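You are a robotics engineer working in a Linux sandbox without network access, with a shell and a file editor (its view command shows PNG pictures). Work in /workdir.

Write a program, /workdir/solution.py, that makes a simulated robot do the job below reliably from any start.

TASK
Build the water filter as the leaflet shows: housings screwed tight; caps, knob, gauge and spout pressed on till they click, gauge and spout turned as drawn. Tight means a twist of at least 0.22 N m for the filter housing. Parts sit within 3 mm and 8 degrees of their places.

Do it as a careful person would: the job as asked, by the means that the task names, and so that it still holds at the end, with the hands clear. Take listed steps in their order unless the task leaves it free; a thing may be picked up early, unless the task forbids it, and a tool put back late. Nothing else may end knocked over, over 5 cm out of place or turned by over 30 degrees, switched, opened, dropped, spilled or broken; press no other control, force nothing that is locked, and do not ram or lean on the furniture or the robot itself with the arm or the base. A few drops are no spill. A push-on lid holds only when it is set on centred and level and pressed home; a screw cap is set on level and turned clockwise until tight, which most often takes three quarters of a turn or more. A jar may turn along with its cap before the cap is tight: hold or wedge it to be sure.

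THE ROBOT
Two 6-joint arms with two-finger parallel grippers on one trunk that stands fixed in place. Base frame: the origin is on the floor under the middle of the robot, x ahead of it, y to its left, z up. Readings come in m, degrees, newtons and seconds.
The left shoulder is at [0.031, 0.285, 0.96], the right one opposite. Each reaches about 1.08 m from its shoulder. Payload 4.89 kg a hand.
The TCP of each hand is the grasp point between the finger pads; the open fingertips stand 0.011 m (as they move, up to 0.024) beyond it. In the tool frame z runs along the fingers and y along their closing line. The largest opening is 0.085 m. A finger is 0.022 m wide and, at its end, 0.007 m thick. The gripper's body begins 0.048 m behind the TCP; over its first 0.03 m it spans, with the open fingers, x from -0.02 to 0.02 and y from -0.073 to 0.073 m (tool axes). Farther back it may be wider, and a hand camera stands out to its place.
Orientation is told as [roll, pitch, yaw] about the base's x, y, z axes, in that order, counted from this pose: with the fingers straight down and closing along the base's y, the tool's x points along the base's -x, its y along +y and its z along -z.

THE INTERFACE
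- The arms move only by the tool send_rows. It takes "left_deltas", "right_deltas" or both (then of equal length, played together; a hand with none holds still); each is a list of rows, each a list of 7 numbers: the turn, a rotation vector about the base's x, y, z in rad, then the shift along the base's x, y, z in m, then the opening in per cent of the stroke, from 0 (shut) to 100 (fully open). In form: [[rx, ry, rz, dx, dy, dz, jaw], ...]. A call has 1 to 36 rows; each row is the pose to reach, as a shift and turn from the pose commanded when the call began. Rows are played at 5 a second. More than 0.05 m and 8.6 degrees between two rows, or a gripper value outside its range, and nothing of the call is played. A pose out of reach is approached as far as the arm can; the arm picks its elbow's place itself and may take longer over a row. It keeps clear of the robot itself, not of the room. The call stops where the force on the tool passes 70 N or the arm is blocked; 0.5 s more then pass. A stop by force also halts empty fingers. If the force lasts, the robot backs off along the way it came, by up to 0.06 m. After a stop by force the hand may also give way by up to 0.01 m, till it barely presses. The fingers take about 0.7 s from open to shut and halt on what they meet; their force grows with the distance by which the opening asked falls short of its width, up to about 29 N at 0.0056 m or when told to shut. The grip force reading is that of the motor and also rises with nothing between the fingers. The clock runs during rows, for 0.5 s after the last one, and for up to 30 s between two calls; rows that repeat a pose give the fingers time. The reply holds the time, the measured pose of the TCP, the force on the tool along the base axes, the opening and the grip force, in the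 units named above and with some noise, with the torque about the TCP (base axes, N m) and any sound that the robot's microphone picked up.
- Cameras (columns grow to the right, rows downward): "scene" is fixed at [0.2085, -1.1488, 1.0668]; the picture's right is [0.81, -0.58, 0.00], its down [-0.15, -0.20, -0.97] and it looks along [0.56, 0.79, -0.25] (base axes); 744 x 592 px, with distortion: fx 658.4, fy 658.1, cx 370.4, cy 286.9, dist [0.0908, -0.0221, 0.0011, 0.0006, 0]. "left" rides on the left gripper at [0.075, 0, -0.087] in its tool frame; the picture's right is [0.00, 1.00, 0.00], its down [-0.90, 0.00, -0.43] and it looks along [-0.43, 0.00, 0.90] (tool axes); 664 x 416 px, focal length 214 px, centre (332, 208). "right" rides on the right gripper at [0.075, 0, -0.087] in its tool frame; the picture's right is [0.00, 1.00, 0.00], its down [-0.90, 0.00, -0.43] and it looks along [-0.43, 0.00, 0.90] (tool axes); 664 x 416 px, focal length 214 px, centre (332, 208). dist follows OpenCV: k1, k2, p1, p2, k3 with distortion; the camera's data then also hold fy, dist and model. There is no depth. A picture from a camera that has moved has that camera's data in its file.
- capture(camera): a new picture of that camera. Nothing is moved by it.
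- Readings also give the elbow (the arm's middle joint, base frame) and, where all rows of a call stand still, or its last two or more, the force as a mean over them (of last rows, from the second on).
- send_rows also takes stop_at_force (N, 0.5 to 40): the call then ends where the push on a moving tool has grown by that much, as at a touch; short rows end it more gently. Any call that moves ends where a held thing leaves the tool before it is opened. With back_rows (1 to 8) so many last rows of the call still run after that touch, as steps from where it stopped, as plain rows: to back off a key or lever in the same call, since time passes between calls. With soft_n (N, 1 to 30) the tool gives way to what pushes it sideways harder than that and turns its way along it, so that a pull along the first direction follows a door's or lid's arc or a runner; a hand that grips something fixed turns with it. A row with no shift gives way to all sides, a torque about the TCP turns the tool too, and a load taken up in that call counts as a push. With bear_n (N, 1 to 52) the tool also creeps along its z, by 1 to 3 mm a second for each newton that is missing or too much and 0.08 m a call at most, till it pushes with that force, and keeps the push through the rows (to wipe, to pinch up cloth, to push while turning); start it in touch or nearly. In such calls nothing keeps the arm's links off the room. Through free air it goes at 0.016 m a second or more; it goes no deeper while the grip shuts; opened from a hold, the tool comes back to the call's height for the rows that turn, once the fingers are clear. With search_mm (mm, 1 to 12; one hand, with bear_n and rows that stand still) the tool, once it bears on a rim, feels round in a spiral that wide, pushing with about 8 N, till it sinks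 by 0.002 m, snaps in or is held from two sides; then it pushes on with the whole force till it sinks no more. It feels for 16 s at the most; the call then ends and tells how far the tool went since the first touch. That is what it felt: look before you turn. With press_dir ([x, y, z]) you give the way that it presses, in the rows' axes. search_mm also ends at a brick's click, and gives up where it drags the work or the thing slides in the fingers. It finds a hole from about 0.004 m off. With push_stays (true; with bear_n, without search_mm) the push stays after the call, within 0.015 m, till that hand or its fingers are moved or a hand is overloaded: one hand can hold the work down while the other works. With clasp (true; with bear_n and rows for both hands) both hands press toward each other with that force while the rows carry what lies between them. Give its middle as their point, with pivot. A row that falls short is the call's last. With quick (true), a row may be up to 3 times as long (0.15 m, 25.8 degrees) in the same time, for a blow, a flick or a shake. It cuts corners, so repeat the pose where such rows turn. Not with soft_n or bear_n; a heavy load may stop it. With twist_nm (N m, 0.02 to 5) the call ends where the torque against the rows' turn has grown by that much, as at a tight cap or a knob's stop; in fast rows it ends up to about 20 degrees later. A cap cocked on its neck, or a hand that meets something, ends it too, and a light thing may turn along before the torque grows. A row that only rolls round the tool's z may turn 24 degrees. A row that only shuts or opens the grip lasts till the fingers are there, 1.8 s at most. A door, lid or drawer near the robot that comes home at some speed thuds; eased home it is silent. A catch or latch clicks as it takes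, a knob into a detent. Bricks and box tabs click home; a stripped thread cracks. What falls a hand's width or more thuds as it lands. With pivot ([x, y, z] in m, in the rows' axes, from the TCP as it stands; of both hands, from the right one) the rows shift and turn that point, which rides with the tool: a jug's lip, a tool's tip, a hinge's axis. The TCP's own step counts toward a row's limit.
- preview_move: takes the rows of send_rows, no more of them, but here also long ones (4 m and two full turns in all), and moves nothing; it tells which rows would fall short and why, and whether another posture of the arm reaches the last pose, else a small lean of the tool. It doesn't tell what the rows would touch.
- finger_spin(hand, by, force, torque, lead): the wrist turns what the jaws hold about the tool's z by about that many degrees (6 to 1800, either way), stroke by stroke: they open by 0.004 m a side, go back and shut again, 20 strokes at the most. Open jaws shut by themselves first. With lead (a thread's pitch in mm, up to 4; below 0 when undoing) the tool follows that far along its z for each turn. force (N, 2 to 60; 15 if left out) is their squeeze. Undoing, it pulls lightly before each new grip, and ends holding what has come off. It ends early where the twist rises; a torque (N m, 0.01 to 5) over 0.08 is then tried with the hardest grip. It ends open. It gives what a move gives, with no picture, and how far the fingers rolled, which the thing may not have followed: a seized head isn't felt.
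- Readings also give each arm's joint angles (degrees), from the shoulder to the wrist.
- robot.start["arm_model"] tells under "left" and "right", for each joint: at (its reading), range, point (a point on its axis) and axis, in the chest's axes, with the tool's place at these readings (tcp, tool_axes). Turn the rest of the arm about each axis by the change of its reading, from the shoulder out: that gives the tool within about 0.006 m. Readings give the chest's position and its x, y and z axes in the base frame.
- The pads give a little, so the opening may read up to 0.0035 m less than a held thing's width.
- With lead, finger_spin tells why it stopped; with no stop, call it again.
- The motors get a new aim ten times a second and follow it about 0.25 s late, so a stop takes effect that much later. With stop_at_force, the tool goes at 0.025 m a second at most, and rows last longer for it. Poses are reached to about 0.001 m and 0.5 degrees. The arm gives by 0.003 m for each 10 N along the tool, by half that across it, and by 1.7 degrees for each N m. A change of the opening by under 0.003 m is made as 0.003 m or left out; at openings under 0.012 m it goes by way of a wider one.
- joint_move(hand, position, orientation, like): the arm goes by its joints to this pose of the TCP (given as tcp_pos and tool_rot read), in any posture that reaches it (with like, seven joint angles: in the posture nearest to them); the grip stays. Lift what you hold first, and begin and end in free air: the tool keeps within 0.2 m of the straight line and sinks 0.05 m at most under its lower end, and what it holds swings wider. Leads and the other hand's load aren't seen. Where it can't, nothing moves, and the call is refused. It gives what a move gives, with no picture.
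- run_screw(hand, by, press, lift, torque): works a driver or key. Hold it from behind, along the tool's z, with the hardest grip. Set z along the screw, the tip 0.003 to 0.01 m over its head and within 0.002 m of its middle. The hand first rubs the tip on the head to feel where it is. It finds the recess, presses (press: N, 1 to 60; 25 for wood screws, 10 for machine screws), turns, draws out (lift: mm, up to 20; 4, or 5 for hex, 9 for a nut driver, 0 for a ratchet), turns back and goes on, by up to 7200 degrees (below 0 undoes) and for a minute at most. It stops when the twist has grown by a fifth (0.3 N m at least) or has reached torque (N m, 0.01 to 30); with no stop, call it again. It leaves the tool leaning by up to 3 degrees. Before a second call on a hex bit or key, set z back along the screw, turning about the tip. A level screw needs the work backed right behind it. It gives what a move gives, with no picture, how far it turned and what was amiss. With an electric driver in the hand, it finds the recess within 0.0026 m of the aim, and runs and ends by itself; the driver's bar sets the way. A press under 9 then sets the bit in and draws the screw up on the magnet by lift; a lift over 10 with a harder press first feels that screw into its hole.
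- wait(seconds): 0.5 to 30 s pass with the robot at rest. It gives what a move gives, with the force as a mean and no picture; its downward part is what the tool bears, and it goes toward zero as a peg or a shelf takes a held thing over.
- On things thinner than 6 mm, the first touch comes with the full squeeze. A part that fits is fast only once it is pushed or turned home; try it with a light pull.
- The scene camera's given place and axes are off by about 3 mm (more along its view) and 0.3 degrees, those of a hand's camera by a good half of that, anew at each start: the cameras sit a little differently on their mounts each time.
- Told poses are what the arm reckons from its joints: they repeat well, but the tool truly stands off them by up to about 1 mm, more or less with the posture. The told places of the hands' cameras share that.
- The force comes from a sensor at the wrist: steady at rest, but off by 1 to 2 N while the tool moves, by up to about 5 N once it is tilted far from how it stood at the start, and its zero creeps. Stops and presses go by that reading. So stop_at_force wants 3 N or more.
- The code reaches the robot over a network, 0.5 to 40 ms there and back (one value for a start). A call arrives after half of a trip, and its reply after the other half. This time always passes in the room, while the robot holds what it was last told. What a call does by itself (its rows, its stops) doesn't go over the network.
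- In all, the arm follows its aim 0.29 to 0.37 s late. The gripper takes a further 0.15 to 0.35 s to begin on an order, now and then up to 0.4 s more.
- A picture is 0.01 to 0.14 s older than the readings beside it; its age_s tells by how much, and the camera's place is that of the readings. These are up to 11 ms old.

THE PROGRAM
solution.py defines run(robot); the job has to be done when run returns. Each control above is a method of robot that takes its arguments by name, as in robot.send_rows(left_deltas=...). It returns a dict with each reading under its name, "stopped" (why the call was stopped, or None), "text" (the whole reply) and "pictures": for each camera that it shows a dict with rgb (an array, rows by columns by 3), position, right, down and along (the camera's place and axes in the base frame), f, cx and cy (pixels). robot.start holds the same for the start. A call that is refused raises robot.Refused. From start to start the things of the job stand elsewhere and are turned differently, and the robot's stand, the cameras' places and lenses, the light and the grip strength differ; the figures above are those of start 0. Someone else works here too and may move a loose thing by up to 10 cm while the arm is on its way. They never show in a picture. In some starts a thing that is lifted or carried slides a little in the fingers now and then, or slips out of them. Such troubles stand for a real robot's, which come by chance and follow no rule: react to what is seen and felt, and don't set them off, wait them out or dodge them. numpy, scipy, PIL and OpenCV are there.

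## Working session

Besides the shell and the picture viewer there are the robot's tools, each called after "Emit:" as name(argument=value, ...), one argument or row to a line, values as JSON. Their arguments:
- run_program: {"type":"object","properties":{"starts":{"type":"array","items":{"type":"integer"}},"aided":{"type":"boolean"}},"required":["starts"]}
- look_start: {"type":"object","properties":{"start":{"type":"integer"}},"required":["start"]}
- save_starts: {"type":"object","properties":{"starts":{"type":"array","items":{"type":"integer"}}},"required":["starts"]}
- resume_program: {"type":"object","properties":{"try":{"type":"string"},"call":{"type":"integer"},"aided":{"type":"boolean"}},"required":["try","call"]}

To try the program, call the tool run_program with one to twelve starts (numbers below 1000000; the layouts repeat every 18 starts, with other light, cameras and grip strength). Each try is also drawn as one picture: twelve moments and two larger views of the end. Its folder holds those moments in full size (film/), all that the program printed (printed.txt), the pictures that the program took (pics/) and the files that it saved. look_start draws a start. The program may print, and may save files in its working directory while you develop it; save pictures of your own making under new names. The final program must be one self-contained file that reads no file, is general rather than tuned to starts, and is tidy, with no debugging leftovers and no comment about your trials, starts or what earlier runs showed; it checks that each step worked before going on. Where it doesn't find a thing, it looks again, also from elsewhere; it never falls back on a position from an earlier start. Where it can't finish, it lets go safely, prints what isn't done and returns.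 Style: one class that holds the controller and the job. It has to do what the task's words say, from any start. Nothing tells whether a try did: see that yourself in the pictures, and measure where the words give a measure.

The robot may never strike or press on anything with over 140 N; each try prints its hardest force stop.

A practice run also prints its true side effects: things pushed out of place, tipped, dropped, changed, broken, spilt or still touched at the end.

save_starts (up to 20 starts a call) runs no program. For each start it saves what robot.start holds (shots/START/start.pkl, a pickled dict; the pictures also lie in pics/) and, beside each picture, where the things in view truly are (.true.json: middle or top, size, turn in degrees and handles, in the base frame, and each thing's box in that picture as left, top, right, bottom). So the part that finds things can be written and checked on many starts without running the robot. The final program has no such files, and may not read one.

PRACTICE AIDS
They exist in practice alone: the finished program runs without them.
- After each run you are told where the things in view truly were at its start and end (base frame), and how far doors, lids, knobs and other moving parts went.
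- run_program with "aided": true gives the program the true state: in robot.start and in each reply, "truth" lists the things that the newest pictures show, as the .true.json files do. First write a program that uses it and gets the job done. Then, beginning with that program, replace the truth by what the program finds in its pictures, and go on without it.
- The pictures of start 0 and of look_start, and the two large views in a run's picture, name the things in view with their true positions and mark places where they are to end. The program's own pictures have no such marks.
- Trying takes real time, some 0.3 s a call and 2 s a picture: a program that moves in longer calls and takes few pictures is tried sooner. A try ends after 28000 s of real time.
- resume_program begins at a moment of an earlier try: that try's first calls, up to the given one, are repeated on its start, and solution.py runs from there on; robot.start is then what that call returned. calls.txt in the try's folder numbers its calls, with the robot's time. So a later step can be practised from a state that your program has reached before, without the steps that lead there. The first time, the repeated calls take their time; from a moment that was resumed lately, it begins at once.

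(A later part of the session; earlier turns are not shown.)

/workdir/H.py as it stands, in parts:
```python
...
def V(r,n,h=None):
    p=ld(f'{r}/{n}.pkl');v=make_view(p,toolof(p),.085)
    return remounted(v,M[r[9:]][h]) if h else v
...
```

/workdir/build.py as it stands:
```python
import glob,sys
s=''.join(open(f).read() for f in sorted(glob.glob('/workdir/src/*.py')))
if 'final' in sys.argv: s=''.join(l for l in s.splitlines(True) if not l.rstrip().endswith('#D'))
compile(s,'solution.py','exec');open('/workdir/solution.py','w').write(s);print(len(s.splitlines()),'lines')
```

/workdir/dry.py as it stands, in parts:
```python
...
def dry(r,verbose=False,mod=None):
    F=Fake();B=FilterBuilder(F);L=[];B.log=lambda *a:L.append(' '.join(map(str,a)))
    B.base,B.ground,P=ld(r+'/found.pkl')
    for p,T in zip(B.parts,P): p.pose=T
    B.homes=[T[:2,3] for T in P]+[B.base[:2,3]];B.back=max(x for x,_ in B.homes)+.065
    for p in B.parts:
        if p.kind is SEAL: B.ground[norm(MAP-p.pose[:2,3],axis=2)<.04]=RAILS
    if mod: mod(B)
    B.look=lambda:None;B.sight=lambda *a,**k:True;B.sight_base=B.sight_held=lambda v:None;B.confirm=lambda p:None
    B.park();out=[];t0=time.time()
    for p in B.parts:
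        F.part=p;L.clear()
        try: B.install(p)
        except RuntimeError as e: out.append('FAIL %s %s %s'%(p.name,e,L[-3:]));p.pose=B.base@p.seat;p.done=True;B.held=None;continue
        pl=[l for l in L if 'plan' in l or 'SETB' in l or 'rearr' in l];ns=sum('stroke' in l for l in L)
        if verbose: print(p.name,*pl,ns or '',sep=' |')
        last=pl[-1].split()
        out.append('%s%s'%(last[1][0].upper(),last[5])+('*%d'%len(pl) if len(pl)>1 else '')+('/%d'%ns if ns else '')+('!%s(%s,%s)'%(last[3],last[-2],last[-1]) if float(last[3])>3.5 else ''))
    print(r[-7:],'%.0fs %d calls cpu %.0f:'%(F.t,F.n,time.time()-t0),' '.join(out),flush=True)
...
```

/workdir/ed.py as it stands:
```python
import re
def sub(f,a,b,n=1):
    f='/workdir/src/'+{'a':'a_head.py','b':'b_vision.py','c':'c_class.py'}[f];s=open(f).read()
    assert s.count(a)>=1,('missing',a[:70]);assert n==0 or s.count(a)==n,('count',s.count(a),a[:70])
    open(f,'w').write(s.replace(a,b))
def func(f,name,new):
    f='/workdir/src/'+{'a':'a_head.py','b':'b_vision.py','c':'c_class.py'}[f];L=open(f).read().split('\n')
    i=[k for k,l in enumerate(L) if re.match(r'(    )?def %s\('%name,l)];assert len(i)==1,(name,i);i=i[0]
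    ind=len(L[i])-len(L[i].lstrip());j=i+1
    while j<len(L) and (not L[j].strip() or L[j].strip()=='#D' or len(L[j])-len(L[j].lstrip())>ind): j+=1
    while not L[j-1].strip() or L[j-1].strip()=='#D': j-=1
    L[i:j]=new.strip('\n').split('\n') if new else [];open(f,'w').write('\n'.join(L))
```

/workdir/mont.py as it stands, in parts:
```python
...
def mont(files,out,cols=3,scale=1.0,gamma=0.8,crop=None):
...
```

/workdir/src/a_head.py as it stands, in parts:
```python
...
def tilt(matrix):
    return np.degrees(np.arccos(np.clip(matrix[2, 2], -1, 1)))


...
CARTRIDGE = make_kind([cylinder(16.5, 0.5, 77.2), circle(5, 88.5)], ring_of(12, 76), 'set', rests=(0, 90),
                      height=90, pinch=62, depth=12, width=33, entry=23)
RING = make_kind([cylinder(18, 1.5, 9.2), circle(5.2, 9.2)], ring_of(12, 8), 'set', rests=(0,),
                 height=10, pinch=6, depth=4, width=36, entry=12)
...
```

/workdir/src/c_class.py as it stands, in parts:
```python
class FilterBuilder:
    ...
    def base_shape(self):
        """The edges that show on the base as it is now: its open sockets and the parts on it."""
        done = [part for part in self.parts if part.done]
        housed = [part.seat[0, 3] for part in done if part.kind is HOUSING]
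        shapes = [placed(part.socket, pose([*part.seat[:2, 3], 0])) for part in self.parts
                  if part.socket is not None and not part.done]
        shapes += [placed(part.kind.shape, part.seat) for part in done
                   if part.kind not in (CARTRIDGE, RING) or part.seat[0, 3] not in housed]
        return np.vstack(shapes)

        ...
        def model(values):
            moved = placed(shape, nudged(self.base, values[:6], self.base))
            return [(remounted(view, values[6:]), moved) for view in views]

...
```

```bash
cd /workdir && python3 - <<'E'
from ed import *
sub('c','''                   if part.kind not in (CARTRIDGE, RING) or part.seat[0, 3] not in housed]''','''                   if not (part.kind is CARTRIDGE or part.kind is RING) or part.seat[0, 3] not in housed]''')
E
grep -n " in (" src/c_class.py | grep -v "for "; grep -v "found\|search" runs/017_start15/log.txt | cut -c1-200; ls runs/017_start15/
```

```text
  22.2     2    base 0.58 [ 734.4 -158.2  736. ] tilt 0.0 yaw -89.0 err [-0.6 -1.2  0. ] yaw -89 tilt 0
  34.6     3    calibrate [-0.6  1.2  0.   0.   0.  -0.   0.3  0.6  1.2  0.  -0.1 -0. ] 0.56 [ 735.5 -157.6  736. ] tilt 0.0 yaw -89.0 err [ 0.5 -0.6  0. ] yaw -89 tilt 0
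  52.7     3    calibrate [ 0.3 -0.8  0.   0.   0.   0.2  2.8 -0.4  0.5 -0.  -0.   0. ] 0.51 [ 734.7 -157.9  736. ] tilt 0.0 yaw -88.8 err [-0.3 -0.9  0. ] yaw -89 tilt 0
  52.7    16 == seal 1
  73.0    16    sight1 0.74 [ 609.  -404.3  728.5] tilt 0.0 yaw -0.0 err [ 1.  -0.3  0.5] yaw 0 tilt 0
  73.0    16    plan right cost 2.2 lean 0 yaw -0 -> 1 [ 0.  24.6 26.6] gaps 44 1
  74.4    16    sight1 0.75 [ 608.4 -404.4  728.5] tilt 0.0 yaw -0.0 err [ 0.4 -0.4  0.5] yaw 0 tilt 0
  74.4    16    sight2 0.82 [ 608.5 -404.3  728.5] tilt 0.0 yaw -0.0 err [ 0.5 -0.3  0.5] yaw 0 tilt 0
  78.7    16    width 0.0068 [-0.4, 0.2, 0.6]
  80.0    16    * None stopped in row 4 (right hand): the held thing left the tool; the commanded pose is now the measured one
  80.0    16 SETBACK it slipped out of the fingers
  82.4    16 == seal 1
 114.0    18    sight1 0.74 [ 611.8 -398.2  728.5] tilt 0.0 yaw -0.0 err [ 0.8 -0.2  0.5] yaw 2 tilt 0
 114.0    18    plan right cost 2.2 lean 0 yaw -0 -> 1 [ 0.  24.6 26.6] gaps 41 1
 116.0    18    sight1 0.75 [ 611.6 -398.1  728.5] tilt 0.0 yaw -0.0 err [ 0.6 -0.1  0.5] yaw 2 tilt 0
 116.0    18    sight2 0.82 [ 611.6 -398.2  728.5] tilt 0.0 yaw -0.0 err [ 0.6 -0.2  0.5] yaw 2 tilt 0
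 120.2    18    width 0.0068 [0.1, 0.1, 0.7]
 125.3    18    held 0.69 [760.8 -17.2 781. ] tilt 0.1 yaw 1.4 err [ 0.8 -1.2 -1. ] yaw 4 tilt 1
 125.3    18       in hand [-0.8  0.1  0.3] 0.2 deg
 125.3    18    base [ 0.7 -0.2] 0.54 [ 735.5 -158.2  736. ] tilt 0.0 yaw -88.9 err [ 0.5 -1.2  0. ] yaw -89 tilt 0
 129.1    18    lowered: short -0.0 [-0.7, -0.1, 0.4]
 131.3    18    confirm 0.69 [760.9 -16.7 740.2] tilt 0.5 yaw -88.9 err [ 0.9 -0.7  0.2] yaw 3 tilt 0
 131.3    18 == seal 2
 138.2    19    sight1 0.73 [ 608.8 -490.2  728.5] tilt 0.0 yaw -0.0 err [ 0.8 -0.2  0.5] yaw 0 tilt 0
 138.2    19    plan right cost 2.2 lean 0 yaw -0 -> 1 [ 0.  24.6 26.6] gaps 46 1
 140.3    19    sight1 0.75 [ 608.6 -490.5  728.5] tilt 0.0 yaw -0.0 err [ 0.6 -0.5  0.5] yaw 0 tilt 0
 140.3    19    sight2 0.81 [ 608.7 -490.4  728.5] tilt 0.0 yaw -0.0 err [ 0.7 -0.4  0.5] yaw 0 tilt 0
 144.5    19    width 0.0068 [-0.1, -0.3, -0.6]
calls.txt
d_0073.0_seal1_sight1.jpg
d_0074.4_seal1_sight1.jpg
d_0074.4_seal1_sight2.jpg
d_0114.0_seal1_sight1.jpg
d_0116.0_seal1_sight1.jpg
d_0116.0_seal1_sight2.jpg
d_0125.3_seal1_held.jpg
d_0131.3_seal1_confirm.jpg
d_0138.2_seal2_sight1.jpg
d_0140.3_seal2_sight1.jpg
d_0140.3_seal2_sight2.jpg
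film
film.png
log.txt
pics
printed.txt
solution.py
```

```bash
cd /workdir && export OMP_NUM_THREADS=1 && python3 - <<'E'
s=open('dry.py').read()
s=s.replace("""    B.look=lambda:None;B.sight=lambda *a,**k:True;B.sight_base=B.sight_held=lambda v:None;B.confirm=lambda p:None
""","""    v=V(r,'cr0');B.look=lambda:v;B.truth=None;os.chdir('/workdir/tmpd')
    import H
    H.fit=lambda model,spread,reaches:(model(np.zeros(len(spread))),np.zeros(len(spread)))[1]
    H.match=lambda views,shape,shifts=None:np.full(1 if shifts is None else len(shifts),.7)
    H.share=lambda views,c,s,shifts=None:np.ones(1)
    H.settle=lambda views,kind,guess:(.7,guess);H.read_dial=lambda v,g:g;H.bore_is_up=lambda v,c:tilt(c)>90
""")
open('dry.py','w').write(s)
E
python3 dry.py 0 12 && python3 build.py
```

```text
_start1 832s 375 calls cpu 14: R0 R0 R0 L0 L0 L0 L0 L0 L0 L0/7 L0/7 R0/7 R5 R5 R5 R20!4.6(15,5) R5 R20!5.3(11,4) R0 R0
1266 lines
```

Emit:
run_program(
  starts=[0,15,2,16],
  aided=true,
)

```text
start 0: the program ran to its end; ended at 1810 s after 952 calls; force stops 0; side effects: none; picture: runs/018_start0/film.png
truly, at the start (base frame, m): water filter base middle [0.767, -0.091, 0.736], turned -93.0 degrees; seal ring middle [0.681, -0.522, 0.728], turned 5.0 degrees; sediment cartridge middle [0.695, 0.246, 0.764], turned -179.0 degrees; centring ring middle [0.626, 0.331, 0.724], turned -179.0 degrees; seal ring middle [0.674, -0.436, 0.728], turned 5.0 degrees; carbon cartridge middle [0.697, 0.16, 0.764], turned -179.0 degrees; centring ring middle [0.627, 0.245, 0.724], turned -179.0 degrees; seal ring middle [0.667, -0.35, 0.728], turned 5.0 degrees; mineral cartridge middle [0.694, 0.332, 0.764], turned -179.0 degrees; centring ring middle [0.629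, 0.159, 0.724], turned -179.0 degrees; drip tray middle [0.818, -0.434, 0.73], turned 5.0 degrees; drip grid middle [0.732, -0.636, 0.727], turned -147.0 degrees; filter housing middle [0.774, 0.333, 0.771], turned -179.0 degrees; drain cap middle [0.746, -0.435, 0.727], turned 5.0 degrees; filter housing middle [0.775, 0.247, 0.771], turned -179.0 degrees; drain cap middle [0.647, -0.594, 0.719], turned -175.0 degrees
truly, at the end (base frame, m): water filter base middle [0.769, -0.091, 0.736], turned -92.0 degrees; seal ring middle [0.796, -0.117, 0.74], turned 1.0 degrees; sediment cartridge middle [0.803, 0.047, 0.783], turned 178.0 degrees; centring ring middle [0.803, 0.047, 0.821], turned -172.0 degrees; seal ring middle [0.799, -0.035, 0.74], turned 2.0 degrees; carbon cartridge middle [0.799, -0.035, 0.783], turned 179.0 degrees; centring ring middle [0.8, -0.035, 0.821], turned 179.0 degrees; seal ring middle [0.804, 0.047, 0.74], turned -5.0 degrees; mineral cartridge middle [0.796, -0.117, 0.783], turned -149.0 degrees; centring ring middle [0.797, -0.116, 0.821], turned 178.0 degrees; drip tray middle [0.821, -0.436, 0.73], turned 4.0 degrees; drip grid middle [0.732, -0.636, 0.727], turned -147.0 degrees; filter housing middle [0.803, 0.047, 0.795], turned 173.0 degrees; drain cap middle [0.733, 0.05, 0.747], turned -88.0 degrees; filter housing middle [0.799, -0.035, 0.795], turned -159.0 degrees; drain cap middle [0.729, -0.032, 0.747], turned 139.0 degrees
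seal 1: it slipped out of the fingers.
mineral cartridge: it slipped out of the fingers.
blue cap: it slipped out of the fingers.
knob: it has slid too far in the fingers.
knob: it lies otherwise than it seemed.
knob: it has slid too far in the fingers.
knob: it is no longer where it was.
knob: it does not go home.
knob: it has slid too far in the fingers.
knob: it was not found.
knob: it was not found.
knob: it was not found.
Stopped: the knob could not be fitted.
Not done: knob, drip tray, drip grid, spout.

start 15: the program ran to its end; ended at 1154 s after 488 calls; force stops 0; side effects: none; picture: runs/018_start15/film.png
truly, at the start (base frame, m): water filter base middle [0.735, -0.157, 0.736], turned -89.0 degrees; seal ring middle [0.608, -0.576, 0.728], turned 0.0 degrees; sediment cartridge middle [0.668, 0.203, 0.764], turned 177.0 degrees; centring ring middle [0.604, 0.293, 0.724], turned 177.0 degrees; seal ring middle [0.608, -0.49, 0.728], turned 0.0 degrees; carbon cartridge middle [0.663, 0.117, 0.764], turned 177.0 degrees; centring ring middle [0.6, 0.207, 0.724], turned 177.0 degrees; seal ring middle [0.608, -0.404, 0.728], turned 0.0 degrees; mineral cartridge middle [0.672, 0.289, 0.764], turned 177.0 degrees; centring ring middle [0.595, 0.121, 0.724], turned 177.0 degrees; drip tray middle [0.752, -0.5, 0.73], turned 0.0 degrees; drip grid middle [0.679, -0.551, 0.736], turned -89.0 degrees; filter housing middle [0.752, 0.285, 0.771], turned 177.0 degrees; drain cap middle [0.68, -0.495, 0.727], turned 0.0 degrees; filter housing middle [0.748, 0.199, 0.771], turned 177.0 degrees; drain cap middle [0.679, -0.659, 0.718], turned 31.0 degrees
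truly, at the end (base frame, m): water filter base middle [0.735, -0.158, 0.736], turned -89.0 degrees; seal ring middle [0.764, -0.182, 0.74], turned 3.0 degrees; sediment cartridge middle [0.761, -0.017, 0.783], turned 178.0 degrees; centring ring middle [0.762, -0.018, 0.821], turned 178.0 degrees; seal ring middle [0.762, -0.098, 0.74], turned 1.0 degrees; carbon cartridge middle [0.762, -0.1, 0.783], turned 178.0 degrees; centring ring middle [0.762, -0.1, 0.821], turned 178.0 degrees; seal ring middle [0.761, -0.016, 0.74], turned 2.0 degrees; mineral cartridge middle [0.764, -0.182, 0.783], turned 179.0 degrees; centring ring middle [0.764, -0.182, 0.821], turned 178.0 degrees; drip tray middle [0.752, -0.5, 0.73], turned 0.0 degrees; drip grid middle [0.679, -0.551, 0.736], turned -89.0 degrees; filter housing middle [0.761, -0.017, 0.795], turned 170.0 degrees; drain cap middle [0.691, -0.019, 0.747], turned -110.0 degrees; filter housing middle [0.762, -0.099, 0.795], turned 141.0 degrees; drain cap middle [0.6, -0.106, 0.719], turned -118.0 degrees
seal 3: the fingers did not close on it.
seal 3: the fingers did not close on it.
black cap: it is no longer where it was.
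black cap: it is no longer where it was.
black cap: it is no longer where it was.
black cap: it is no longer where it was.
black cap: it is no longer where it was.
black cap: it is no longer where it was.
black cap: it is no longer where it was.
Stopped: the black cap could not be fitted.
Not done: black cap, blue cap, gauge, knob, drip tray, drip grid, spout.

start 2: the program ran to its end; ended at 1150 s after 764 calls; force stops 0; side effects: none; picture: runs/018_start2/film.png
truly, at the start (base frame, m): water filter base middle [0.864, -0.106, 0.736], turned -92.0 degrees; seal ring middle [0.758, -0.526, 0.728], turned 0.0 degrees; sediment cartridge middle [0.815, 0.257, 0.764], turned 179.0 degrees; centring ring middle [0.748, 0.344, 0.724], turned 179.0 degrees; seal ring middle [0.758, -0.44, 0.728], turned 0.0 degrees; carbon cartridge middle [0.814, 0.171, 0.764], turned 179.0 degrees; centring ring middle [0.747, 0.258, 0.724], turned 179.0 degrees; seal ring middle [0.758, -0.354, 0.728], turned 0.0 degrees; mineral cartridge middle [0.816, 0.343, 0.764], turned 179.0 degrees; centring ring middle [0.746, 0.172, 0.724], turned 179.0 degrees; drip tray middle [0.902, -0.45, 0.73], turned 0.0 degrees; drip grid middle [0.847, -0.564, 0.736], turned -94.0 degrees; filter housing middle [0.896, 0.342, 0.771], turned 179.0 degrees; drain cap middle [0.83, -0.445, 0.727], turned 0.0 degrees; filter housing middle [0.895, 0.256, 0.771], turned 179.0 degrees; drain cap middle [0.791, -0.628, 0.719], turned 172.0 degrees
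truly, at the end (base frame, m): water filter base middle [0.864, -0.106, 0.736], turned -92.0 degrees; seal ring middle [0.755, -0.524, 0.728], turned 0.0 degrees; sediment cartridge middle [0.815, 0.257, 0.764], turned 179.0 degrees; centring ring middle [0.748, 0.344, 0.724], turned 179.0 degrees; seal ring middle [0.742, -0.442, 0.747], turned 20.0 degrees; carbon cartridge middle [0.814, 0.171, 0.764], turned 179.0 degrees; centring ring middle [0.747, 0.258, 0.724], turned 179.0 degrees; seal ring middle [0.898, 0.033, 0.74], turned 32.0 degrees; mineral cartridge middle [0.816, 0.343, 0.764], turned 179.0 degrees; centring ring middle [0.746, 0.172, 0.724], turned 179.0 degrees; drip tray middle [0.898, -0.447, 0.73], turned 0.0 degrees; drip grid middle [0.843, -0.561, 0.736], turned -95.0 degrees; filter housing middle [0.896, 0.342, 0.771], turned 179.0 degrees; drain cap middle [0.826, -0.442, 0.727], turned 0.0 degrees; filter housing middle [0.895, 0.256, 0.771], turned 179.0 degrees; drain cap middle [0.791, -0.628, 0.719], turned 172.0 degrees
seal 1: the fingers did not close on it.
seal 1: the fingers did not close on it.
seal 1: the fingers did not close on it.
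seal 1: the fingers did not close on it.
seal 1: the fingers did not close on it.
seal 1: it slipped out of the fingers.
seal 1: it has slid too far in the fingers.
seal 2: it slipped out of the fingers.
seal 2: it was not found.
seal 2: it was not found.
seal 2: it was not found.
seal 2: it was not found.
seal 2: it was not found.
seal 2: it was not found.
seal 2: it was not found.
seal 2: it was not found.
Stopped: the seal 2 could not be fitted.
Not done: seal 2, seal 3, sediment cartridge, carbon cartridge, mineral cartridge, centring ring 1, centring ring 2, centring ring 3, housing 1, housing 2, housing 3, white cap, black cap, blue cap, gauge, knob, drip tray, drip grid, spout.

start 16: the program ran to its end; ended at 870 s after 574 calls; force stops 0; side effects: none; picture: runs/018_start16/film.png
truly, at the start (base frame, m): water filter base middle [0.812, -0.109, 0.736], turned -87.0 degrees; seal ring middle [0.708, -0.526, 0.728], turned 0.0 degrees; sediment cartridge middle [0.758, 0.242, 0.764], turned 176.0 degrees; centring ring middle [0.697, 0.333, 0.724], turned 176.0 degrees; seal ring middle [0.708, -0.44, 0.728], turned 0.0 degrees; carbon cartridge middle [0.752, 0.156, 0.764], turned 176.0 degrees; centring ring middle [0.69, 0.247, 0.724], turned 176.0 degrees; seal ring middle [0.708, -0.354, 0.728], turned 0.0 degrees; mineral cartridge middle [0.764, 0.328, 0.764], turned 176.0 degrees; centring ring middle [0.684, 0.161, 0.724], turned 176.0 degrees; drip tray middle [0.852, -0.45, 0.73], turned 0.0 degrees; drip grid middle [0.75, -0.616, 0.727], turned 44.0 degrees; filter housing middle [0.844, 0.322, 0.771], turned 176.0 degrees; drain cap middle [0.78, -0.445, 0.727], turned 0.0 degrees; filter housing middle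 [0.838, 0.236, 0.771], turned 176.0 degrees; drain cap middle [0.859, -0.619, 0.719], turned 12.0 degrees
truly, at the end (base frame, m): water filter base middle [0.812, -0.109, 0.736], turned -87.0 degrees; seal ring middle [0.708, -0.526, 0.728], turned 0.0 degrees; sediment cartridge middle [0.758, 0.242, 0.764], turned 176.0 degrees; centring ring middle [0.697, 0.333, 0.724], turned 176.0 degrees; seal ring middle [0.834, -0.039, 0.751], turned -54.0 degrees; carbon cartridge middle [0.752, 0.156, 0.764], turned 176.0 degrees; centring ring middle [0.69, 0.247, 0.724], turned 176.0 degrees; seal ring middle [0.833, 0.033, 0.74], turned 10.0 degrees; mineral cartridge middle [0.764, 0.328, 0.764], turned 176.0 degrees; centring ring middle [0.684, 0.161, 0.724], turned 176.0 degrees; drip tray middle [0.852, -0.45, 0.73], turned 0.0 degrees; drip grid middle [0.75, -0.616, 0.727], turned 44.0 degrees; filter housing middle [0.844, 0.322, 0.771], turned 176.0 degrees; drain cap middle [0.78, -0.445, 0.727], turned 0.0 degrees; filter housing middle [0.838, 0.236, 0.771], turned 176.0 degrees; drain cap middle [0.859, -0.619, 0.719], turned 12.0 degrees
seal 1: the fingers did not close on it.
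seal 1: the fingers did not close on it.
seal 2: the fingers did not close on it.
seal 2: it slipped out of the fingers.
seal 2: it slipped out of the fingers.
seal 2: it was not found.
seal 2: it was not found.
seal 2: it was not found.
seal 2: it was not found.
seal 2: it was not found.
seal 2: it was not found.
Stopped: the seal 2 could not be fitted.
Not done: seal 2, seal 3, sediment cartridge, carbon cartridge, mineral cartridge, centring ring 1, centring ring 2, centring ring 3, housing 1, housing 2, housing 3, white cap, black cap, blue cap, gauge, knob, drip tray, drip grid, spout.
```

```bash
cd /workdir && grep -v "found\|search" runs/018_start2/log.txt | cut -c1-170 | head -90
```

```text
  23.6     2    base 0.56 [ 863.5 -107.9  736. ] tilt 0.0 yaw -92.6 err [-0.5 -1.9  0. ] yaw -92 tilt 0
  36.2     3    calibrate [-2.2  0.9  0.   0.   0.   0.2 -0.6  0.2 -3.2  0.   0.  -0. ] 0.59 [ 864.4 -105.7  736. ] tilt 0.0 yaw -92.4 err [0.4 0.3 0. ] yaw -92 tilt 0
  54.5     3    calibrate [ 0.6 -0.8  0.   0.   0.   0.1  0.8 -0.   4.5  0.  -0.   0. ] 0.63 [ 863.6 -106.3  736. ] tilt 0.0 yaw -92.3 err [-0.4 -0.3  0. ] yaw -92 tilt 0
  54.5    22 == seal 1
  82.2    22    sight1 0.78 [ 758.5 -354.2  728.5] tilt 0.0 yaw -0.0 err [ 0.5 -0.2  0.5] yaw 0 tilt 0
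  82.2    22    plan right cost 6.3 lean 10 yaw -0 -> 28 [-4.5 24.6 28.2] gaps 45 1
  84.4    22    sight1 0.73 [ 758.3 -353.9  728.5] tilt 0.0 yaw -0.0 err [0.3 0.1 0.5] yaw 0 tilt 0
  84.4    22    sight2 0.83 [ 758.4 -354.1  728.5] tilt 0.0 yaw -0.0 err [ 0.4 -0.1  0.5] yaw 0 tilt 0
  89.0    22    width 0.0 [-0.2, 0.6, 1.4]
  90.7    22 SETBACK the fingers did not close on it
  93.3    22 == seal 1
  95.2    23    sight1 0.78 [ 752.  -345.7  728.5] tilt 0.0 yaw -0.0 err [-0.   0.3  0.5] yaw -19 tilt 0
  95.2    23    plan right cost 6.3 lean 10 yaw -0 -> 28 [-4.5 24.6 28.2] gaps 51 1
  97.6    23    sight1 0.73 [ 752.2 -345.5  728.5] tilt 0.0 yaw -0.0 err [0.2 0.5 0.5] yaw -19 tilt 0
  97.6    23    sight2 0.82 [ 752.  -345.6  728.5] tilt 0.0 yaw -0.0 err [0.  0.4 0.5] yaw -19 tilt 0
 102.2    23    width 0.0 [-0.6, -0.5, 1.1]
 103.9    23 SETBACK the fingers did not close on it
 106.5    23 == seal 1
 108.4    23    sight1 0.77 [ 751.7 -343.9  728.5] tilt 0.0 yaw -0.0 err [0.7 0.1 0.5] yaw -19 tilt 0
 108.4    23    plan right cost 6.3 lean 10 yaw -0 -> 28 [-4.5 24.6 28.2] gaps 51 1
 110.6    23    sight1 0.73 [ 751.9 -343.8  728.5] tilt 0.0 yaw -0.0 err [0.9 0.2 0.5] yaw -19 tilt 0
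 110.6    24    sight2 0.82 [ 751.7 -343.9  728.5] tilt 0.0 yaw -0.0 err [0.7 0.1 0.5] yaw -19 tilt 0
 115.2    24    width 0.0 [-0.4, 0.1, 1.2]
 116.6    24 SETBACK the fingers did not close on it
 119.3    24 == seal 1
 121.2    24    sight1 0.72 [ 745.3 -341.5  728.5] tilt 0.0 yaw -0.0 err [-2.7  0.5  3.5] yaw -27 tilt 8
 121.2    24    plan right cost 6.1 lean 10 yaw 50 -> 48 [-21.8  12.3  28.2] gaps 59 1
 124.4    24    sight1 0.73 [ 745.5 -342.7  728.5] tilt 0.0 yaw -0.0 err [-2.5 -0.7  3.5] yaw -27 tilt 8
 124.4    24    sight2 0.83 [ 746.9 -341.7  726.5] tilt 4.8 yaw 0.0 err [-1.1  0.3  1.5] yaw -27 tilt 8
 128.8    24    width 0.0 [0.4, -1.0, 3.9]
 130.5    24 SETBACK the fingers did not close on it
 133.2    24 == seal 1
 136.1    24    sight1 0.74 [ 743.2 -339.4  728.5] tilt 0.0 yaw 0.0 err [-2.8 -0.4  3.5] yaw -27 tilt 8
 136.1    24    plan right cost 6.6 lean 10 yaw -50 -> 28 [15.9 19.3 28.2] gaps 35 1
 139.3    24    sight1 0.68 [ 744.6 -336.9  728.5] tilt 0.0 yaw 0.0 err [-1.4  2.1  3.5] yaw -27 tilt 8
 139.3    24    sight2 0.83 [ 746.1 -338.8  725.3] tilt 8.3 yaw 0.2 err [0.1 0.2 0.3] yaw -27 tilt 8
 143.9    24    width 0.0 [-0.2, 0.3, 1.3]
 145.4    24 SETBACK the fingers did not close on it
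 148.0    24 == seal 1
 150.9    25    sight1 0.79 [ 744.7 -337.1  725.2] tilt 9.4 yaw 0.0 err [ 0.7 -0.1  0.2] yaw -31 tilt 8
 150.9    25    plan right cost 7.1 lean 10 yaw -40 -> 28 [ 8.8 24.7 25.3] gaps 44 0
 153.7    25    sight1 0.72 [ 745.  -337.5  721.5] tilt 0.0 yaw 0.0 err [ 1.  -0.5 -3.5] yaw -31 tilt 8
 153.7    25    sight2 0.84 [ 744.9 -337.   724.9] tilt 9.5 yaw 0.0 err [ 0.9 -0.  -0.1] yaw -31 tilt 8
 158.4    25    width 0.004 [1.3, 1.2, 3.4]
 159.9    25 SETBACK it slipped out of the fingers
 162.4    25 == seal 1
 196.2    27    sight1 0.70 [ 738.4 -328.9  721.5] tilt 0.0 yaw -0.0 err [ 0.4  0.1 -3.5] yaw -58 tilt 9
 196.2    27    plan right cost 6.1 lean 10 yaw 30 -> 88 [-20.2  16.8  25.3] gaps 72 0
 198.6    27    sight1 0.69 [ 738.5 -328.5  721.5] tilt 0.0 yaw -0.0 err [ 0.5  0.5 -3.5] yaw -58 tilt 9
 198.6    27    sight2 0.76 [ 738.5 -328.6  721.5] tilt 0.0 yaw -0.0 err [ 0.5  0.4 -3.5] yaw -58 tilt 9
 203.2    27    width 0.0072 [0.3, -1.1, 3.5]
 209.6    27    slid: 0.69 against 0.31
 209.6    27    held 0.69 [896.3  28.2 784.3] tilt 15.1 yaw 58.4 err [0.3 0.2 0.3] yaw -7 tilt 10
 209.6    27       in hand [ 3.2 -0.  -4. ] 14.8 deg
 209.6    27    base [0.9 0.2] 0.49 [ 864.5 -106.1  736. ] tilt 0.0 yaw -92.3 err [ 0.5 -0.1  0. ] yaw -92 tilt 0
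 209.6    27 SETBACK it has slid too far in the fingers
 214.8    27    held 0.67 [ 739.1 -327.9  737.1] tilt 0.4 yaw 0.2 err [2.1 0.1 0.1] yaw -64 tilt 7
 214.8    27       in hand [-1.   0.2  0. ] 0.0 deg
 218.1    27    * None stopped in row 8 (right hand): the force on the tool changed by as much as was asked; the commanded pose now lies on the row's line, as far along a
 223.6    28 == seal 1
 225.8    28    sight1 0.75 [ 733.6 -329.3  728.5] tilt 0.0 yaw -0.3 err [-2.4 -0.3  3.5] yaw -64 tilt 10
 225.8    28    plan right cost 4.6 lean 10 yaw -70 -> 38 [21.7 12.3 26.2] gaps 36 0
 229.9    28    sight1 0.70 [ 735.8 -326.6  728. ] tilt 5.6 yaw -0.1 err [-0.2  2.4  3. ] yaw -64 tilt 10
 229.9    28    sight2 0.77 [ 735.8 -329.2  726.6] tilt 7.3 yaw -0.7 err [-0.2 -0.2  1.6] yaw -64 tilt 10
 234.9    28    width 0.006 [-0.4, 0.2, 1.4]
 242.6    28    slid: 0.68 against 0.25
 242.6    28    held 0.68 [895.7  30.5 775.8] tilt 5.8 yaw 107.5 err [ 1.7  0.5 -2.2] yaw 34 tilt 9
 242.6    28       in hand [4.1 0.1 4.9] 5.8 deg
 242.6    28    base [0.  0.2] 0.53 [ 864.5 -105.9  736. ] tilt 0.0 yaw -92.3 err [0.5 0.1 0. ] yaw -92 tilt 0
 244.1    28    held 0.67 [898.8  32.9 780.8] tilt 0.2 yaw 108.1 err [ 1.8  0.9 -3.2] yaw 34 tilt 8
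 244.1    28       in hand [0.1 0.  0.4] 0.3 deg
 244.1    28    base [-0.1 -0.2] 0.54 [ 864.5 -106.   736. ] tilt 0.0 yaw -92.4 err [ 0.5 -0.   0. ] yaw -92 tilt 0
 248.0    28    lowered: short -0.1 [-0.1, -0.2, 2.3]
 250.6    29    confirm 0.66 [898.9  33.6 740.4] tilt 0.3 yaw -92.4 err [0.9 0.6 0.4] yaw 32 tilt 0
 250.6    29 == seal 2
 257.4    29    sight1 0.77 [ 755.7 -438.2  728.5] tilt 0.0 yaw -0.0 err [ 0.7 -0.2  0.5] yaw 0 tilt 0
 257.4    29    plan right cost 2.5 lean 0 yaw -0 -> 48 [ 0.  24.6 26.6] gaps 49 1
 259.6    29    sight1 0.75 [ 755.2 -438.2  728.5] tilt 0.0 yaw -0.0 err [ 0.2 -0.2  0.5] yaw 0 tilt 0
 259.6    29    sight2 0.83 [ 755.4 -438.2  728.5] tilt 0.0 yaw -0.0 err [ 0.4 -0.2  0.5] yaw 0 tilt 0
 264.0    29    width 0.0065 [-0.2, 0.0, 0.8]
 265.4    29    * None stopped in row 4 (right hand): the held thing left the tool; the commanded pose is now the measured one
 265.4    29 SETBACK it slipped out of the fingers
 267.9    29 == seal 2
 381.4    43 == seal 2
 490.4    50 == seal 2
 599.5    56 == seal 2
 708.7    62 == seal 2
 817.6    68 == seal 2
 926.8    75 == seal 2
1036.0    81 == seal 2
```

```bash
cd /workdir && grep -v "found\|search" runs/018_start16/log.txt | cut -c1-170 | grep -v "sight1" | head -60; cat mont.py
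```

```text
  23.6     2    base 0.57 [ 812.  -107.8  736. ] tilt 0.0 yaw -86.8 err [0.  1.2 0. ] yaw -87 tilt 0
  36.6     3    calibrate [ 0.8 -0.   0.   0.   0.   0.2  0.7  0.   2.2 -0.   0.1  0.1] 0.63 [ 812.  -108.7  736. ] tilt 0.0 yaw -86.6 err [0.  0.3 0. ] yaw -87 tilt 0
  54.9     3    calibrate [ 0.7  0.8  0.   0.   0.  -0.1  0.6 -0.4  0.8 -0.   0.   0. ] 0.51 [ 812.9 -109.3  736. ] tilt 0.0 yaw -86.7 err [ 0.9 -0.3  0. ] yaw -87 tilt 0
  54.9    19 == seal 1
  79.7    20    plan right cost 2.2 lean 0 yaw -0 -> 13 [ 0.  24.6 26.6] gaps 44 1
  81.3    20    sight2 0.82 [ 707.9 -354.1  728.5] tilt 0.0 yaw -0.0 err [-0.1 -0.1  0.5] yaw 0 tilt 0
  85.8    20    * None stopped in row 2 (right hand): the held thing left the tool; the commanded pose is now the measured one
  85.8    20    width 0.0 [0.2, -0.7, 0.1]
  87.3    20 SETBACK the fingers did not close on it
  90.0    20 == seal 1
  91.9    20    plan right cost 2.2 lean 0 yaw -0 -> 13 [ 0.  24.6 26.6] gaps 45 1
  94.2    20    sight2 0.83 [ 706.8 -343.7  728.5] tilt 0.0 yaw -0.0 err [-0.2  0.3  0.5] yaw -5 tilt 0
  98.7    20    * None stopped in row 2 (right hand): the held thing left the tool; the commanded pose is now the measured one
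  98.7    20    width 0.0 [0.0, -1.0, 0.1]
 100.4    20 SETBACK the fingers did not close on it
 103.1    20 == seal 1
 105.0    21    plan right cost 2.2 lean 0 yaw -0 -> 13 [ 0.  24.6 26.6] gaps 46 1
 107.2    21    sight2 0.83 [ 705.5 -341.9  728.5] tilt 0.0 yaw -0.0 err [-0.5  0.1  0.5] yaw -5 tilt 2
 111.9    21    width 0.0067 [-0.4, -0.7, 0.7]
 118.3    21    held 0.69 [833.   32.7 780.5] tilt 0.3 yaw 13.3 err [ 1.  -0.3 -1.5] yaw 10 tilt 1
 118.3    21       in hand [-0.9  0.3  0.5] 0.1 deg
 118.3    21    base [-0.1  0. ] 0.57 [ 812.8 -109.3  736. ] tilt 0.0 yaw -86.6 err [ 0.8 -0.3  0. ] yaw -87 tilt 0
 122.3    21    lowered: short -0.3 [-0.4, -0.5, 0.4]
 124.7    21    confirm 0.69 [832.7  33.3 740.1] tilt 0.6 yaw -86.6 err [-0.3  0.3  0.1] yaw 10 tilt 0
 124.7    21 == seal 2
 131.8    21    plan right cost 2.2 lean 0 yaw -0 -> 3 [ 0.  24.6 26.6] gaps 46 1
 134.1    21    sight2 0.83 [ 707.8 -440.2  728.5] tilt 0.0 yaw -0.0 err [-0.2 -0.2  0.5] yaw 0 tilt 0
 138.6    21    * None stopped in row 2 (right hand): the held thing left the tool; the commanded pose is now the measured one
 138.6    21    width 0.0 [0.0, -0.7, 0.4]
 140.3    21 SETBACK the fingers did not close on it
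 143.0    21 == seal 2
 144.9    22    plan right cost 2.2 lean 0 yaw -0 -> 3 [ 0.  24.6 26.6] gaps 46 1
 147.2    22    sight2 0.84 [ 707.3 -432.7  728.5] tilt 0.0 yaw -0.0 err [0.3 0.3 0.5] yaw 1 tilt 0
 151.7    22    width 0.0067 [-0.6, -1.0, 0.6]
 152.8    22    * None stopped in row 4 (right hand): the held thing left the tool; the commanded pose is now the measured one
 152.8    22 SETBACK it slipped out of the fingers
 155.3    22 == seal 2
 188.3    24    plan right cost 2.2 lean 0 yaw -0 -> 3 [ 0.  24.6 26.6] gaps 51 1
 189.9    24    sight2 0.84 [ 702.4 -402.6  728.5] tilt 0.0 yaw -0.0 err [-0.6  0.4  0.5] yaw -63 tilt 0
 194.4    24    width 0.0067 [-0.7, -0.8, 1.3]
 199.8    24    * None stopped in row 14 (right hand): the held thing left the tool; the commanded pose is now the measured one
 199.8    24 SETBACK it slipped out of the fingers
 201.9    24 == seal 2
 312.7    31 == seal 2
 423.4    37 == seal 2
 533.6    43 == seal 2
 644.4    49 == seal 2
 754.9    55 == seal 2
 865.3    61 STOPPED the seal 2 could not be fitted
 870.4    61 END ['seal 2', 'seal 3', 'sediment cartridge', 'carbon cartridge', 'mineral cartridge', 'centring ring 1', 'centring ring 2', 'centring ring 3', 'housing 1',
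import sys,cv2,numpy as np
def mont(files,out,cols=3,scale=1.0,gamma=0.8,crop=None):
    ims=[]
    for f in files:
        im=cv2.imread(f) if isinstance(f,str) else f
        if crop: im=im[crop[1]:crop[3],crop[0]:crop[2]]
        im=cv2.resize(im,None,fx=scale,fy=scale,interpolation=cv2.INTER_CUBIC if scale>1 else cv2.INTER_AREA)
        im=(255*(im/255.)**gamma).astype(np.uint8)
        ims.append(im)
    h=max(i.shape[0] for i in ims);w=max(i.shape[1] for i in ims)
    rows=(len(ims)+cols-1)//cols
    M=np.zeros((rows*h,cols*w,3),np.uint8)
    for k,i in enumerate(ims):
        M[k//cols*h:k//cols*h+i.shape[0],k%cols*w:k%cols*w+i.shape[1]]=i
    cv2.imwrite(out,M)
import pickle
def ld(f):
    return pickle.load(open(f,'rb'))
def bgr(f,flip=False):
    im=ld(f)['rgb']
    if flip: im=im[::-1,::-1]
    return cv2.cvtColor(im.copy(),cv2.COLOR_RGB2BGR)
```

```bash
cd /workdir && ls runs | cut -d_ -f1 | uniq -c | tr '\n' ' '; grep -l -i "seal" runs/0*/solution.py | head -20; ls runs/018_start16/*.jpg | head -30; python3 - <<'E'
from mont import *
import glob
f=sorted(glob.glob('runs/018_start16/d_*'))
g=sorted(glob.glob('runs/018_start2/d_*'))
print([x.split('/')[-1] for x in g])
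mont([f[0],f[1],f[4],[x for x in f if 'held' in x][0],[x for x in f if 'confirm' in x][0],g[1]],'m.png',3,.9,1)
E
```

```text
      1 002       1 003       1 004       2 005       1 006       1 007       1 008       1 009       1 010       1 011       1 012       3 014      12 015      12 016       2 017       4 018 runs/004_start0/solution.py
runs/006_start0/solution.py
runs/007_start0/solution.py
runs/008_start0/solution.py
runs/009_start0/solution.py
runs/015_start1/solution.py
runs/015_start15/solution.py
runs/015_start16/solution.py
runs/015_start17/solution.py
runs/015_start18/solution.py
runs/015_start2/solution.py
runs/015_start3/solution.py
runs/015_start4/solution.py
runs/015_start5/solution.py
runs/015_start6/solution.py
runs/015_start7/solution.py
runs/015_start8/solution.py
runs/016_start0/solution.py
runs/016_start1/solution.py
runs/016_start11/solution.py
runs/018_start16/d_0079.7_seal1_sight1.jpg
runs/018_start16/d_0081.3_seal1_sight1.jpg
runs/018_start16/d_0081.3_seal1_sight2.jpg
runs/018_start16/d_0091.9_seal1_sight1.jpg
runs/018_start16/d_0094.2_seal1_sight1.jpg
runs/018_start16/d_0094.2_seal1_sight2.jpg
runs/018_start16/d_0105.0_seal1_sight1.jpg
runs/018_start16/d_0107.2_seal1_sight1.jpg
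runs/018_start16/d_0107.2_seal1_sight2.jpg
runs/018_start16/d_0118.3_seal1_held.jpg
runs/018_start16/d_0124.7_seal1_confirm.jpg
runs/018_start16/d_0131.8_seal2_sight1.jpg
runs/018_start16/d_0134.1_seal2_sight1.jpg
runs/018_start16/d_0134.1_seal2_sight2.jpg
runs/018_start16/d_0144.9_seal2_sight1.jpg
runs/018_start16/d_0147.2_seal2_sight1.jpg
runs/018_start16/d_0147.2_seal2_sight2.jpg
runs/018_start16/d_0188.3_seal2_sight1.jpg
runs/018_start16/d_0189.9_seal2_sight1.jpg
runs/018_start16/d_0189.9_seal2_sight2.jpg
['d_0082.2_seal1_sight1.jpg', 'd_0084.4_seal1_sight1.jpg', 'd_0084.4_seal1_sight2.jpg', 'd_0095.2_seal1_sight1.jpg', 'd_0097.6_seal1_sight1.jpg', 'd_0097.6_seal1_sight2.jpg', 'd_0108.4_seal1_sight1.jpg', 'd_0110.6_seal1_sight1.jpg', 'd_0110.6_seal1_sight2.jpg', 'd_0121.2_seal1_sight1.jpg', 'd_0124.4_seal1_sight1.jpg', 'd_0124.4_seal1_sight2.jpg', 'd_0136.1_seal1_sight1.jpg', 'd_0139.3_seal1_sight1.jpg', 'd_0139.3_seal1_sight2.jpg', 'd_0150.9_seal1_sight1.jpg', 'd_0153.7_seal1_sight1.jpg', 'd_0153.7_seal1_sight2.jpg', 'd_0196.2_seal1_sight1.jpg', 'd_0198.6_seal1_sight1.jpg', 'd_0198.6_seal1_sight2.jpg', 'd_0209.6_seal1_held.jpg', 'd_0214.8_seal1_held.jpg', 'd_0225.8_seal1_sight1.jpg', 'd_0229.9_seal1_sight1.jpg', 'd_0229.9_seal1_sight2.jpg', 'd_0242.6_seal1_held.jpg', 'd_0244.1_seal1_held.jpg', 'd_0250.6_seal1_confirm.jpg', 'd_0257.4_seal2_sight1.jpg', 'd_0259.6_seal2_sight1.jpg', 'd_0259.6_seal2_sight2.jpg']
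```

View /workdir/m.png

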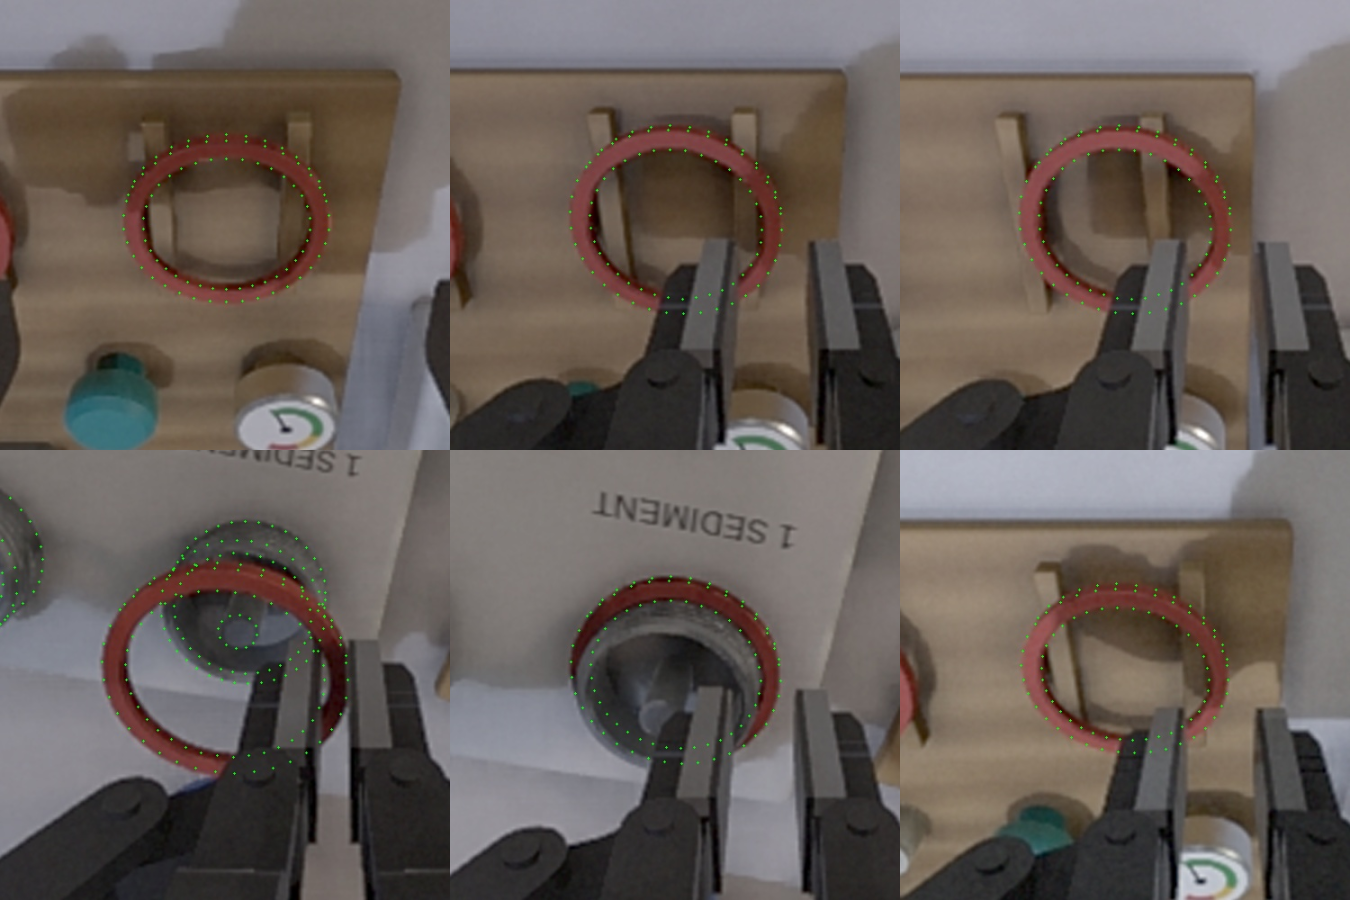

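```bash
cd /workdir && for r in 006 007 008 009; do echo "=== $r"; grep -n -i -B1 -A22 "def seal\|seal" runs/${r}_start0/solution.py | sed -n 1,48p | cut -c1-200; done | head -150
```

```text
=== 006
62-    for w in(.058,.054,.050,.046):
63:        d.go(h,jaw=J(w),hold=4,quiet=False);d.pic(h,'s%d'%(w*1000));d.tr('seal',np.array(S))
64:    d.go(h,jaw=J(.07),hold=4,quiet=False);d.tr('seal',np.array(S))
65-    d.go(h,jaw=J(.054),hold=4,quiet=False)
66:    d.go(h,[*S,.80],quiet=False);d.pic(h,'up');d.tr('seal',np.array(S))
67-    P=BASE(.024,.028,.80)
68:    d.go(h,P,RPY(0,0,-2.7),hold=1,quiet=False);d.pic(h,'over');d.tr('seal',P)
69:    P[2]=.757+tipd(.055);d.go(h,P,hold=1,quiet=False);d.pic(h,'over2');d.tr('seal',P)
70:    P[2]=.7395+tipd(.055);d.go(h,P,step=.002,stop_at_force=4,quiet=False);d.pic(h,'on');d.tr('seal',P)
71-    d.go(h,jaw=J(.07),hold=4,quiet=False)
72:    P[2]=.8;d.go(h,P);d.pic(h,'after');d.tr('seal',P)
=== 007
59-        d.go(h,jaw=J(w),hold=4,quiet=False)
60:        d.go(h,[*S,.80],quiet=False);d.pic(h,'up%d'%i);d.tr('seal',np.array(S))
61-        P=BASE(u,.028,.80)
62-        d.go(h,P,RPY(0,0,-2.7),hold=1);d.log(P)
63:        P[2]=.757+tipd(.053);d.go(h,P,hold=1,quiet=False);d.pic(h,'over%d'%i);d.tr('seal',P)
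64:        P[2]=.7395+tipd(.053);d.go(h,P,step=.002,stop_at_force=4,quiet=False);d.pic(h,'on%d'%i);d.tr('seal',P)
65-        d.go(h,jaw=J(.066),hold=4,quiet=False)
66:        P[2]=.79;d.go(h,P);d.pic(h,'after%d'%i);d.tr('seal',P)
=== 008
60-        for k in range(2):
61:            d.go(h,d.p[h]+[0,0,.005],step=.001,quiet=False);d.pic(h,'up%d%d'%(i,k));d.tr('seal',S)
62:        robot.wait(seconds=3);d.go(h,d.p[h]+[0,0,.02],step=.004,quiet=False);d.pic(h,'up%d2'%i);d.tr('seal',S)
63-        d.go(h,d.p[h]-[0,0,.03],step=.004);d.go(h,jaw=J(.066),hold=4);d.go(h,[*S,.80])
64-    S=np.array([.674,-.4354])-.0863*Y;G=S-.0245*X
65-    d.go(h,[*G,.80],RPY(0,0,95),jaw=J(.016));d.go(h,[*G,.728+tipd(.005)],hold=1)
66:    d.go(h,jaw=0,hold=4,quiet=False);d.pic(h,'up20');d.tr('seal',S)
67:    d.go(h,d.p[h]+[0,0,.04],step=.01,quiet=False);d.pic(h,'up21');d.tr('seal',S)
68-    P=BASE(.024,.028-.0245,.80)
69:    d.go(h,P,RPY(0,0,87.3),hold=1);d.tr('seal',P);d.log(BASE(.024,.028,0))
70:    P[2]=.76+tipd(.005);d.go(h,P,hold=1,quiet=False);d.pic(h,'up22');d.tr('seal',P)
71:    P[2]=.745+tipd(.005);d.go(h,P,step=.002,stop_at_force=3,quiet=False);d.pic(h,'up30');d.tr('seal',P)
72:    d.go(h,jaw=J(.014),hold=4,quiet=False);d.pic(h,'up31');d.tr('seal',P)
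73:    P[2]=.80;d.go(h,P);d.pic(h,'up32');d.tr('seal',P)
=== 009
186-        P[2]=.7545+tipd(.005);d.go(h,P,hold=1);d.go(h,jaw=J(.014),hold=3);P[2]=.80;d.go(h,P)
187:    d.pic(h,'seals');d.tr('seal');d.go(h,[.55,-.35,.9],RPY());h='left'
188-    def pick(xy,ztip,w,yaw,tilt,zup,wo):
189-        R=RPY(0,-tilt,yaw);P=np.array([*xy,ztip])-R[:,2]*tipd(w)
190-        d.go(h,P+[0,0,zup],R,jaw=J(wo));d.go(h,P,hold=1);d.go(h,jaw=0,hold=4,quiet=False);d.go(h,P+[0,0,zup]);return R
191-    def at(u,v,ztip,w,R): return BASE(u,v,ztip,pose)-R[:,2]*tipd(w)
192-    for i,(u,xy,rxy,hxy) in enumerate(((-.14,(.695,.246),(.627,.245),(.775,.247)),(-.058,(.697,.160),(.629,.159),(.774,.333)))):
193-        d.log('=== cart')
194-        pick(xy,.772,.033,0,10,.085,.05);R=RPY(0,-10,-25)
195-        d.go(h,at(u,.028,.86,.033,R),R);d.go(h,at(u,.028,.053+.768,.033,R),hold=1,quiet=False);d.pic(h,'c_over%d'%i);d.tr('cartridge',d.p[h]);d.log(BASE(u,.028,0,pose))
196-        d.go(h,at(u,.028,.053+.734,.033,R),step=.004,stop_at_force=5,quiet=False);d.pic(h,'c_on%d'%i);d.tr('cartridge',d.p[h])
197-        d.go(h,jaw=J(.05),hold=3);d.go(h,at(u,.028,.86,.033,R));d.pic(h,'c_after%d'%i);d.tr('cartridge',d.p[h])
198-        d.log('=== ring')
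199-        d.go(h,[*rxy,.88]);pick(rxy,.7225,.036,0,10,.14,.055)
200-        d.go(h,at(u,.028,.86,.036,R),R);d.go(h,at(u,.028,.0035+.832,.036,R),hold=1,quiet=False);d.pic(h,'r_over%d'%i);d.tr('centring',d.p[h])
201-        d.go(h,at(u,.028,.0035+.812,.036,R),step=.004,stop_at_force=5,quiet=False);d.pic(h,'r_on%d'%i);d.tr('centring',d.p[h])
202-        d.go(h,jaw=J(.05),hold=3);d.go(h,at(u,.028,.86,.036,R));d.pic(h,'r_after%d'%i);d.tr('centring',d.p[h])
203-    d.log('=== housing');u=-.14
204-    d.go(h,[.775,.247,.9]);pick((.775,.247),.785,.054,0,0,.125,.07);R=RPY(0,0,-25)
205-    d.go(h,at(u,.028,.91,.054,R),R);d.go(h,at(u,.028,.066+.836,.054,R),hold=1,quiet=False);d.pic(h,'h_over');d.tr('housing',d.p[h])
206-    d.go(h,at(u,.028,.066+.738,.054,R),step=.004,stop_at_force=5,quiet=False);d.pic(h,'h_on');d.tr('housing',d.p[h])
```

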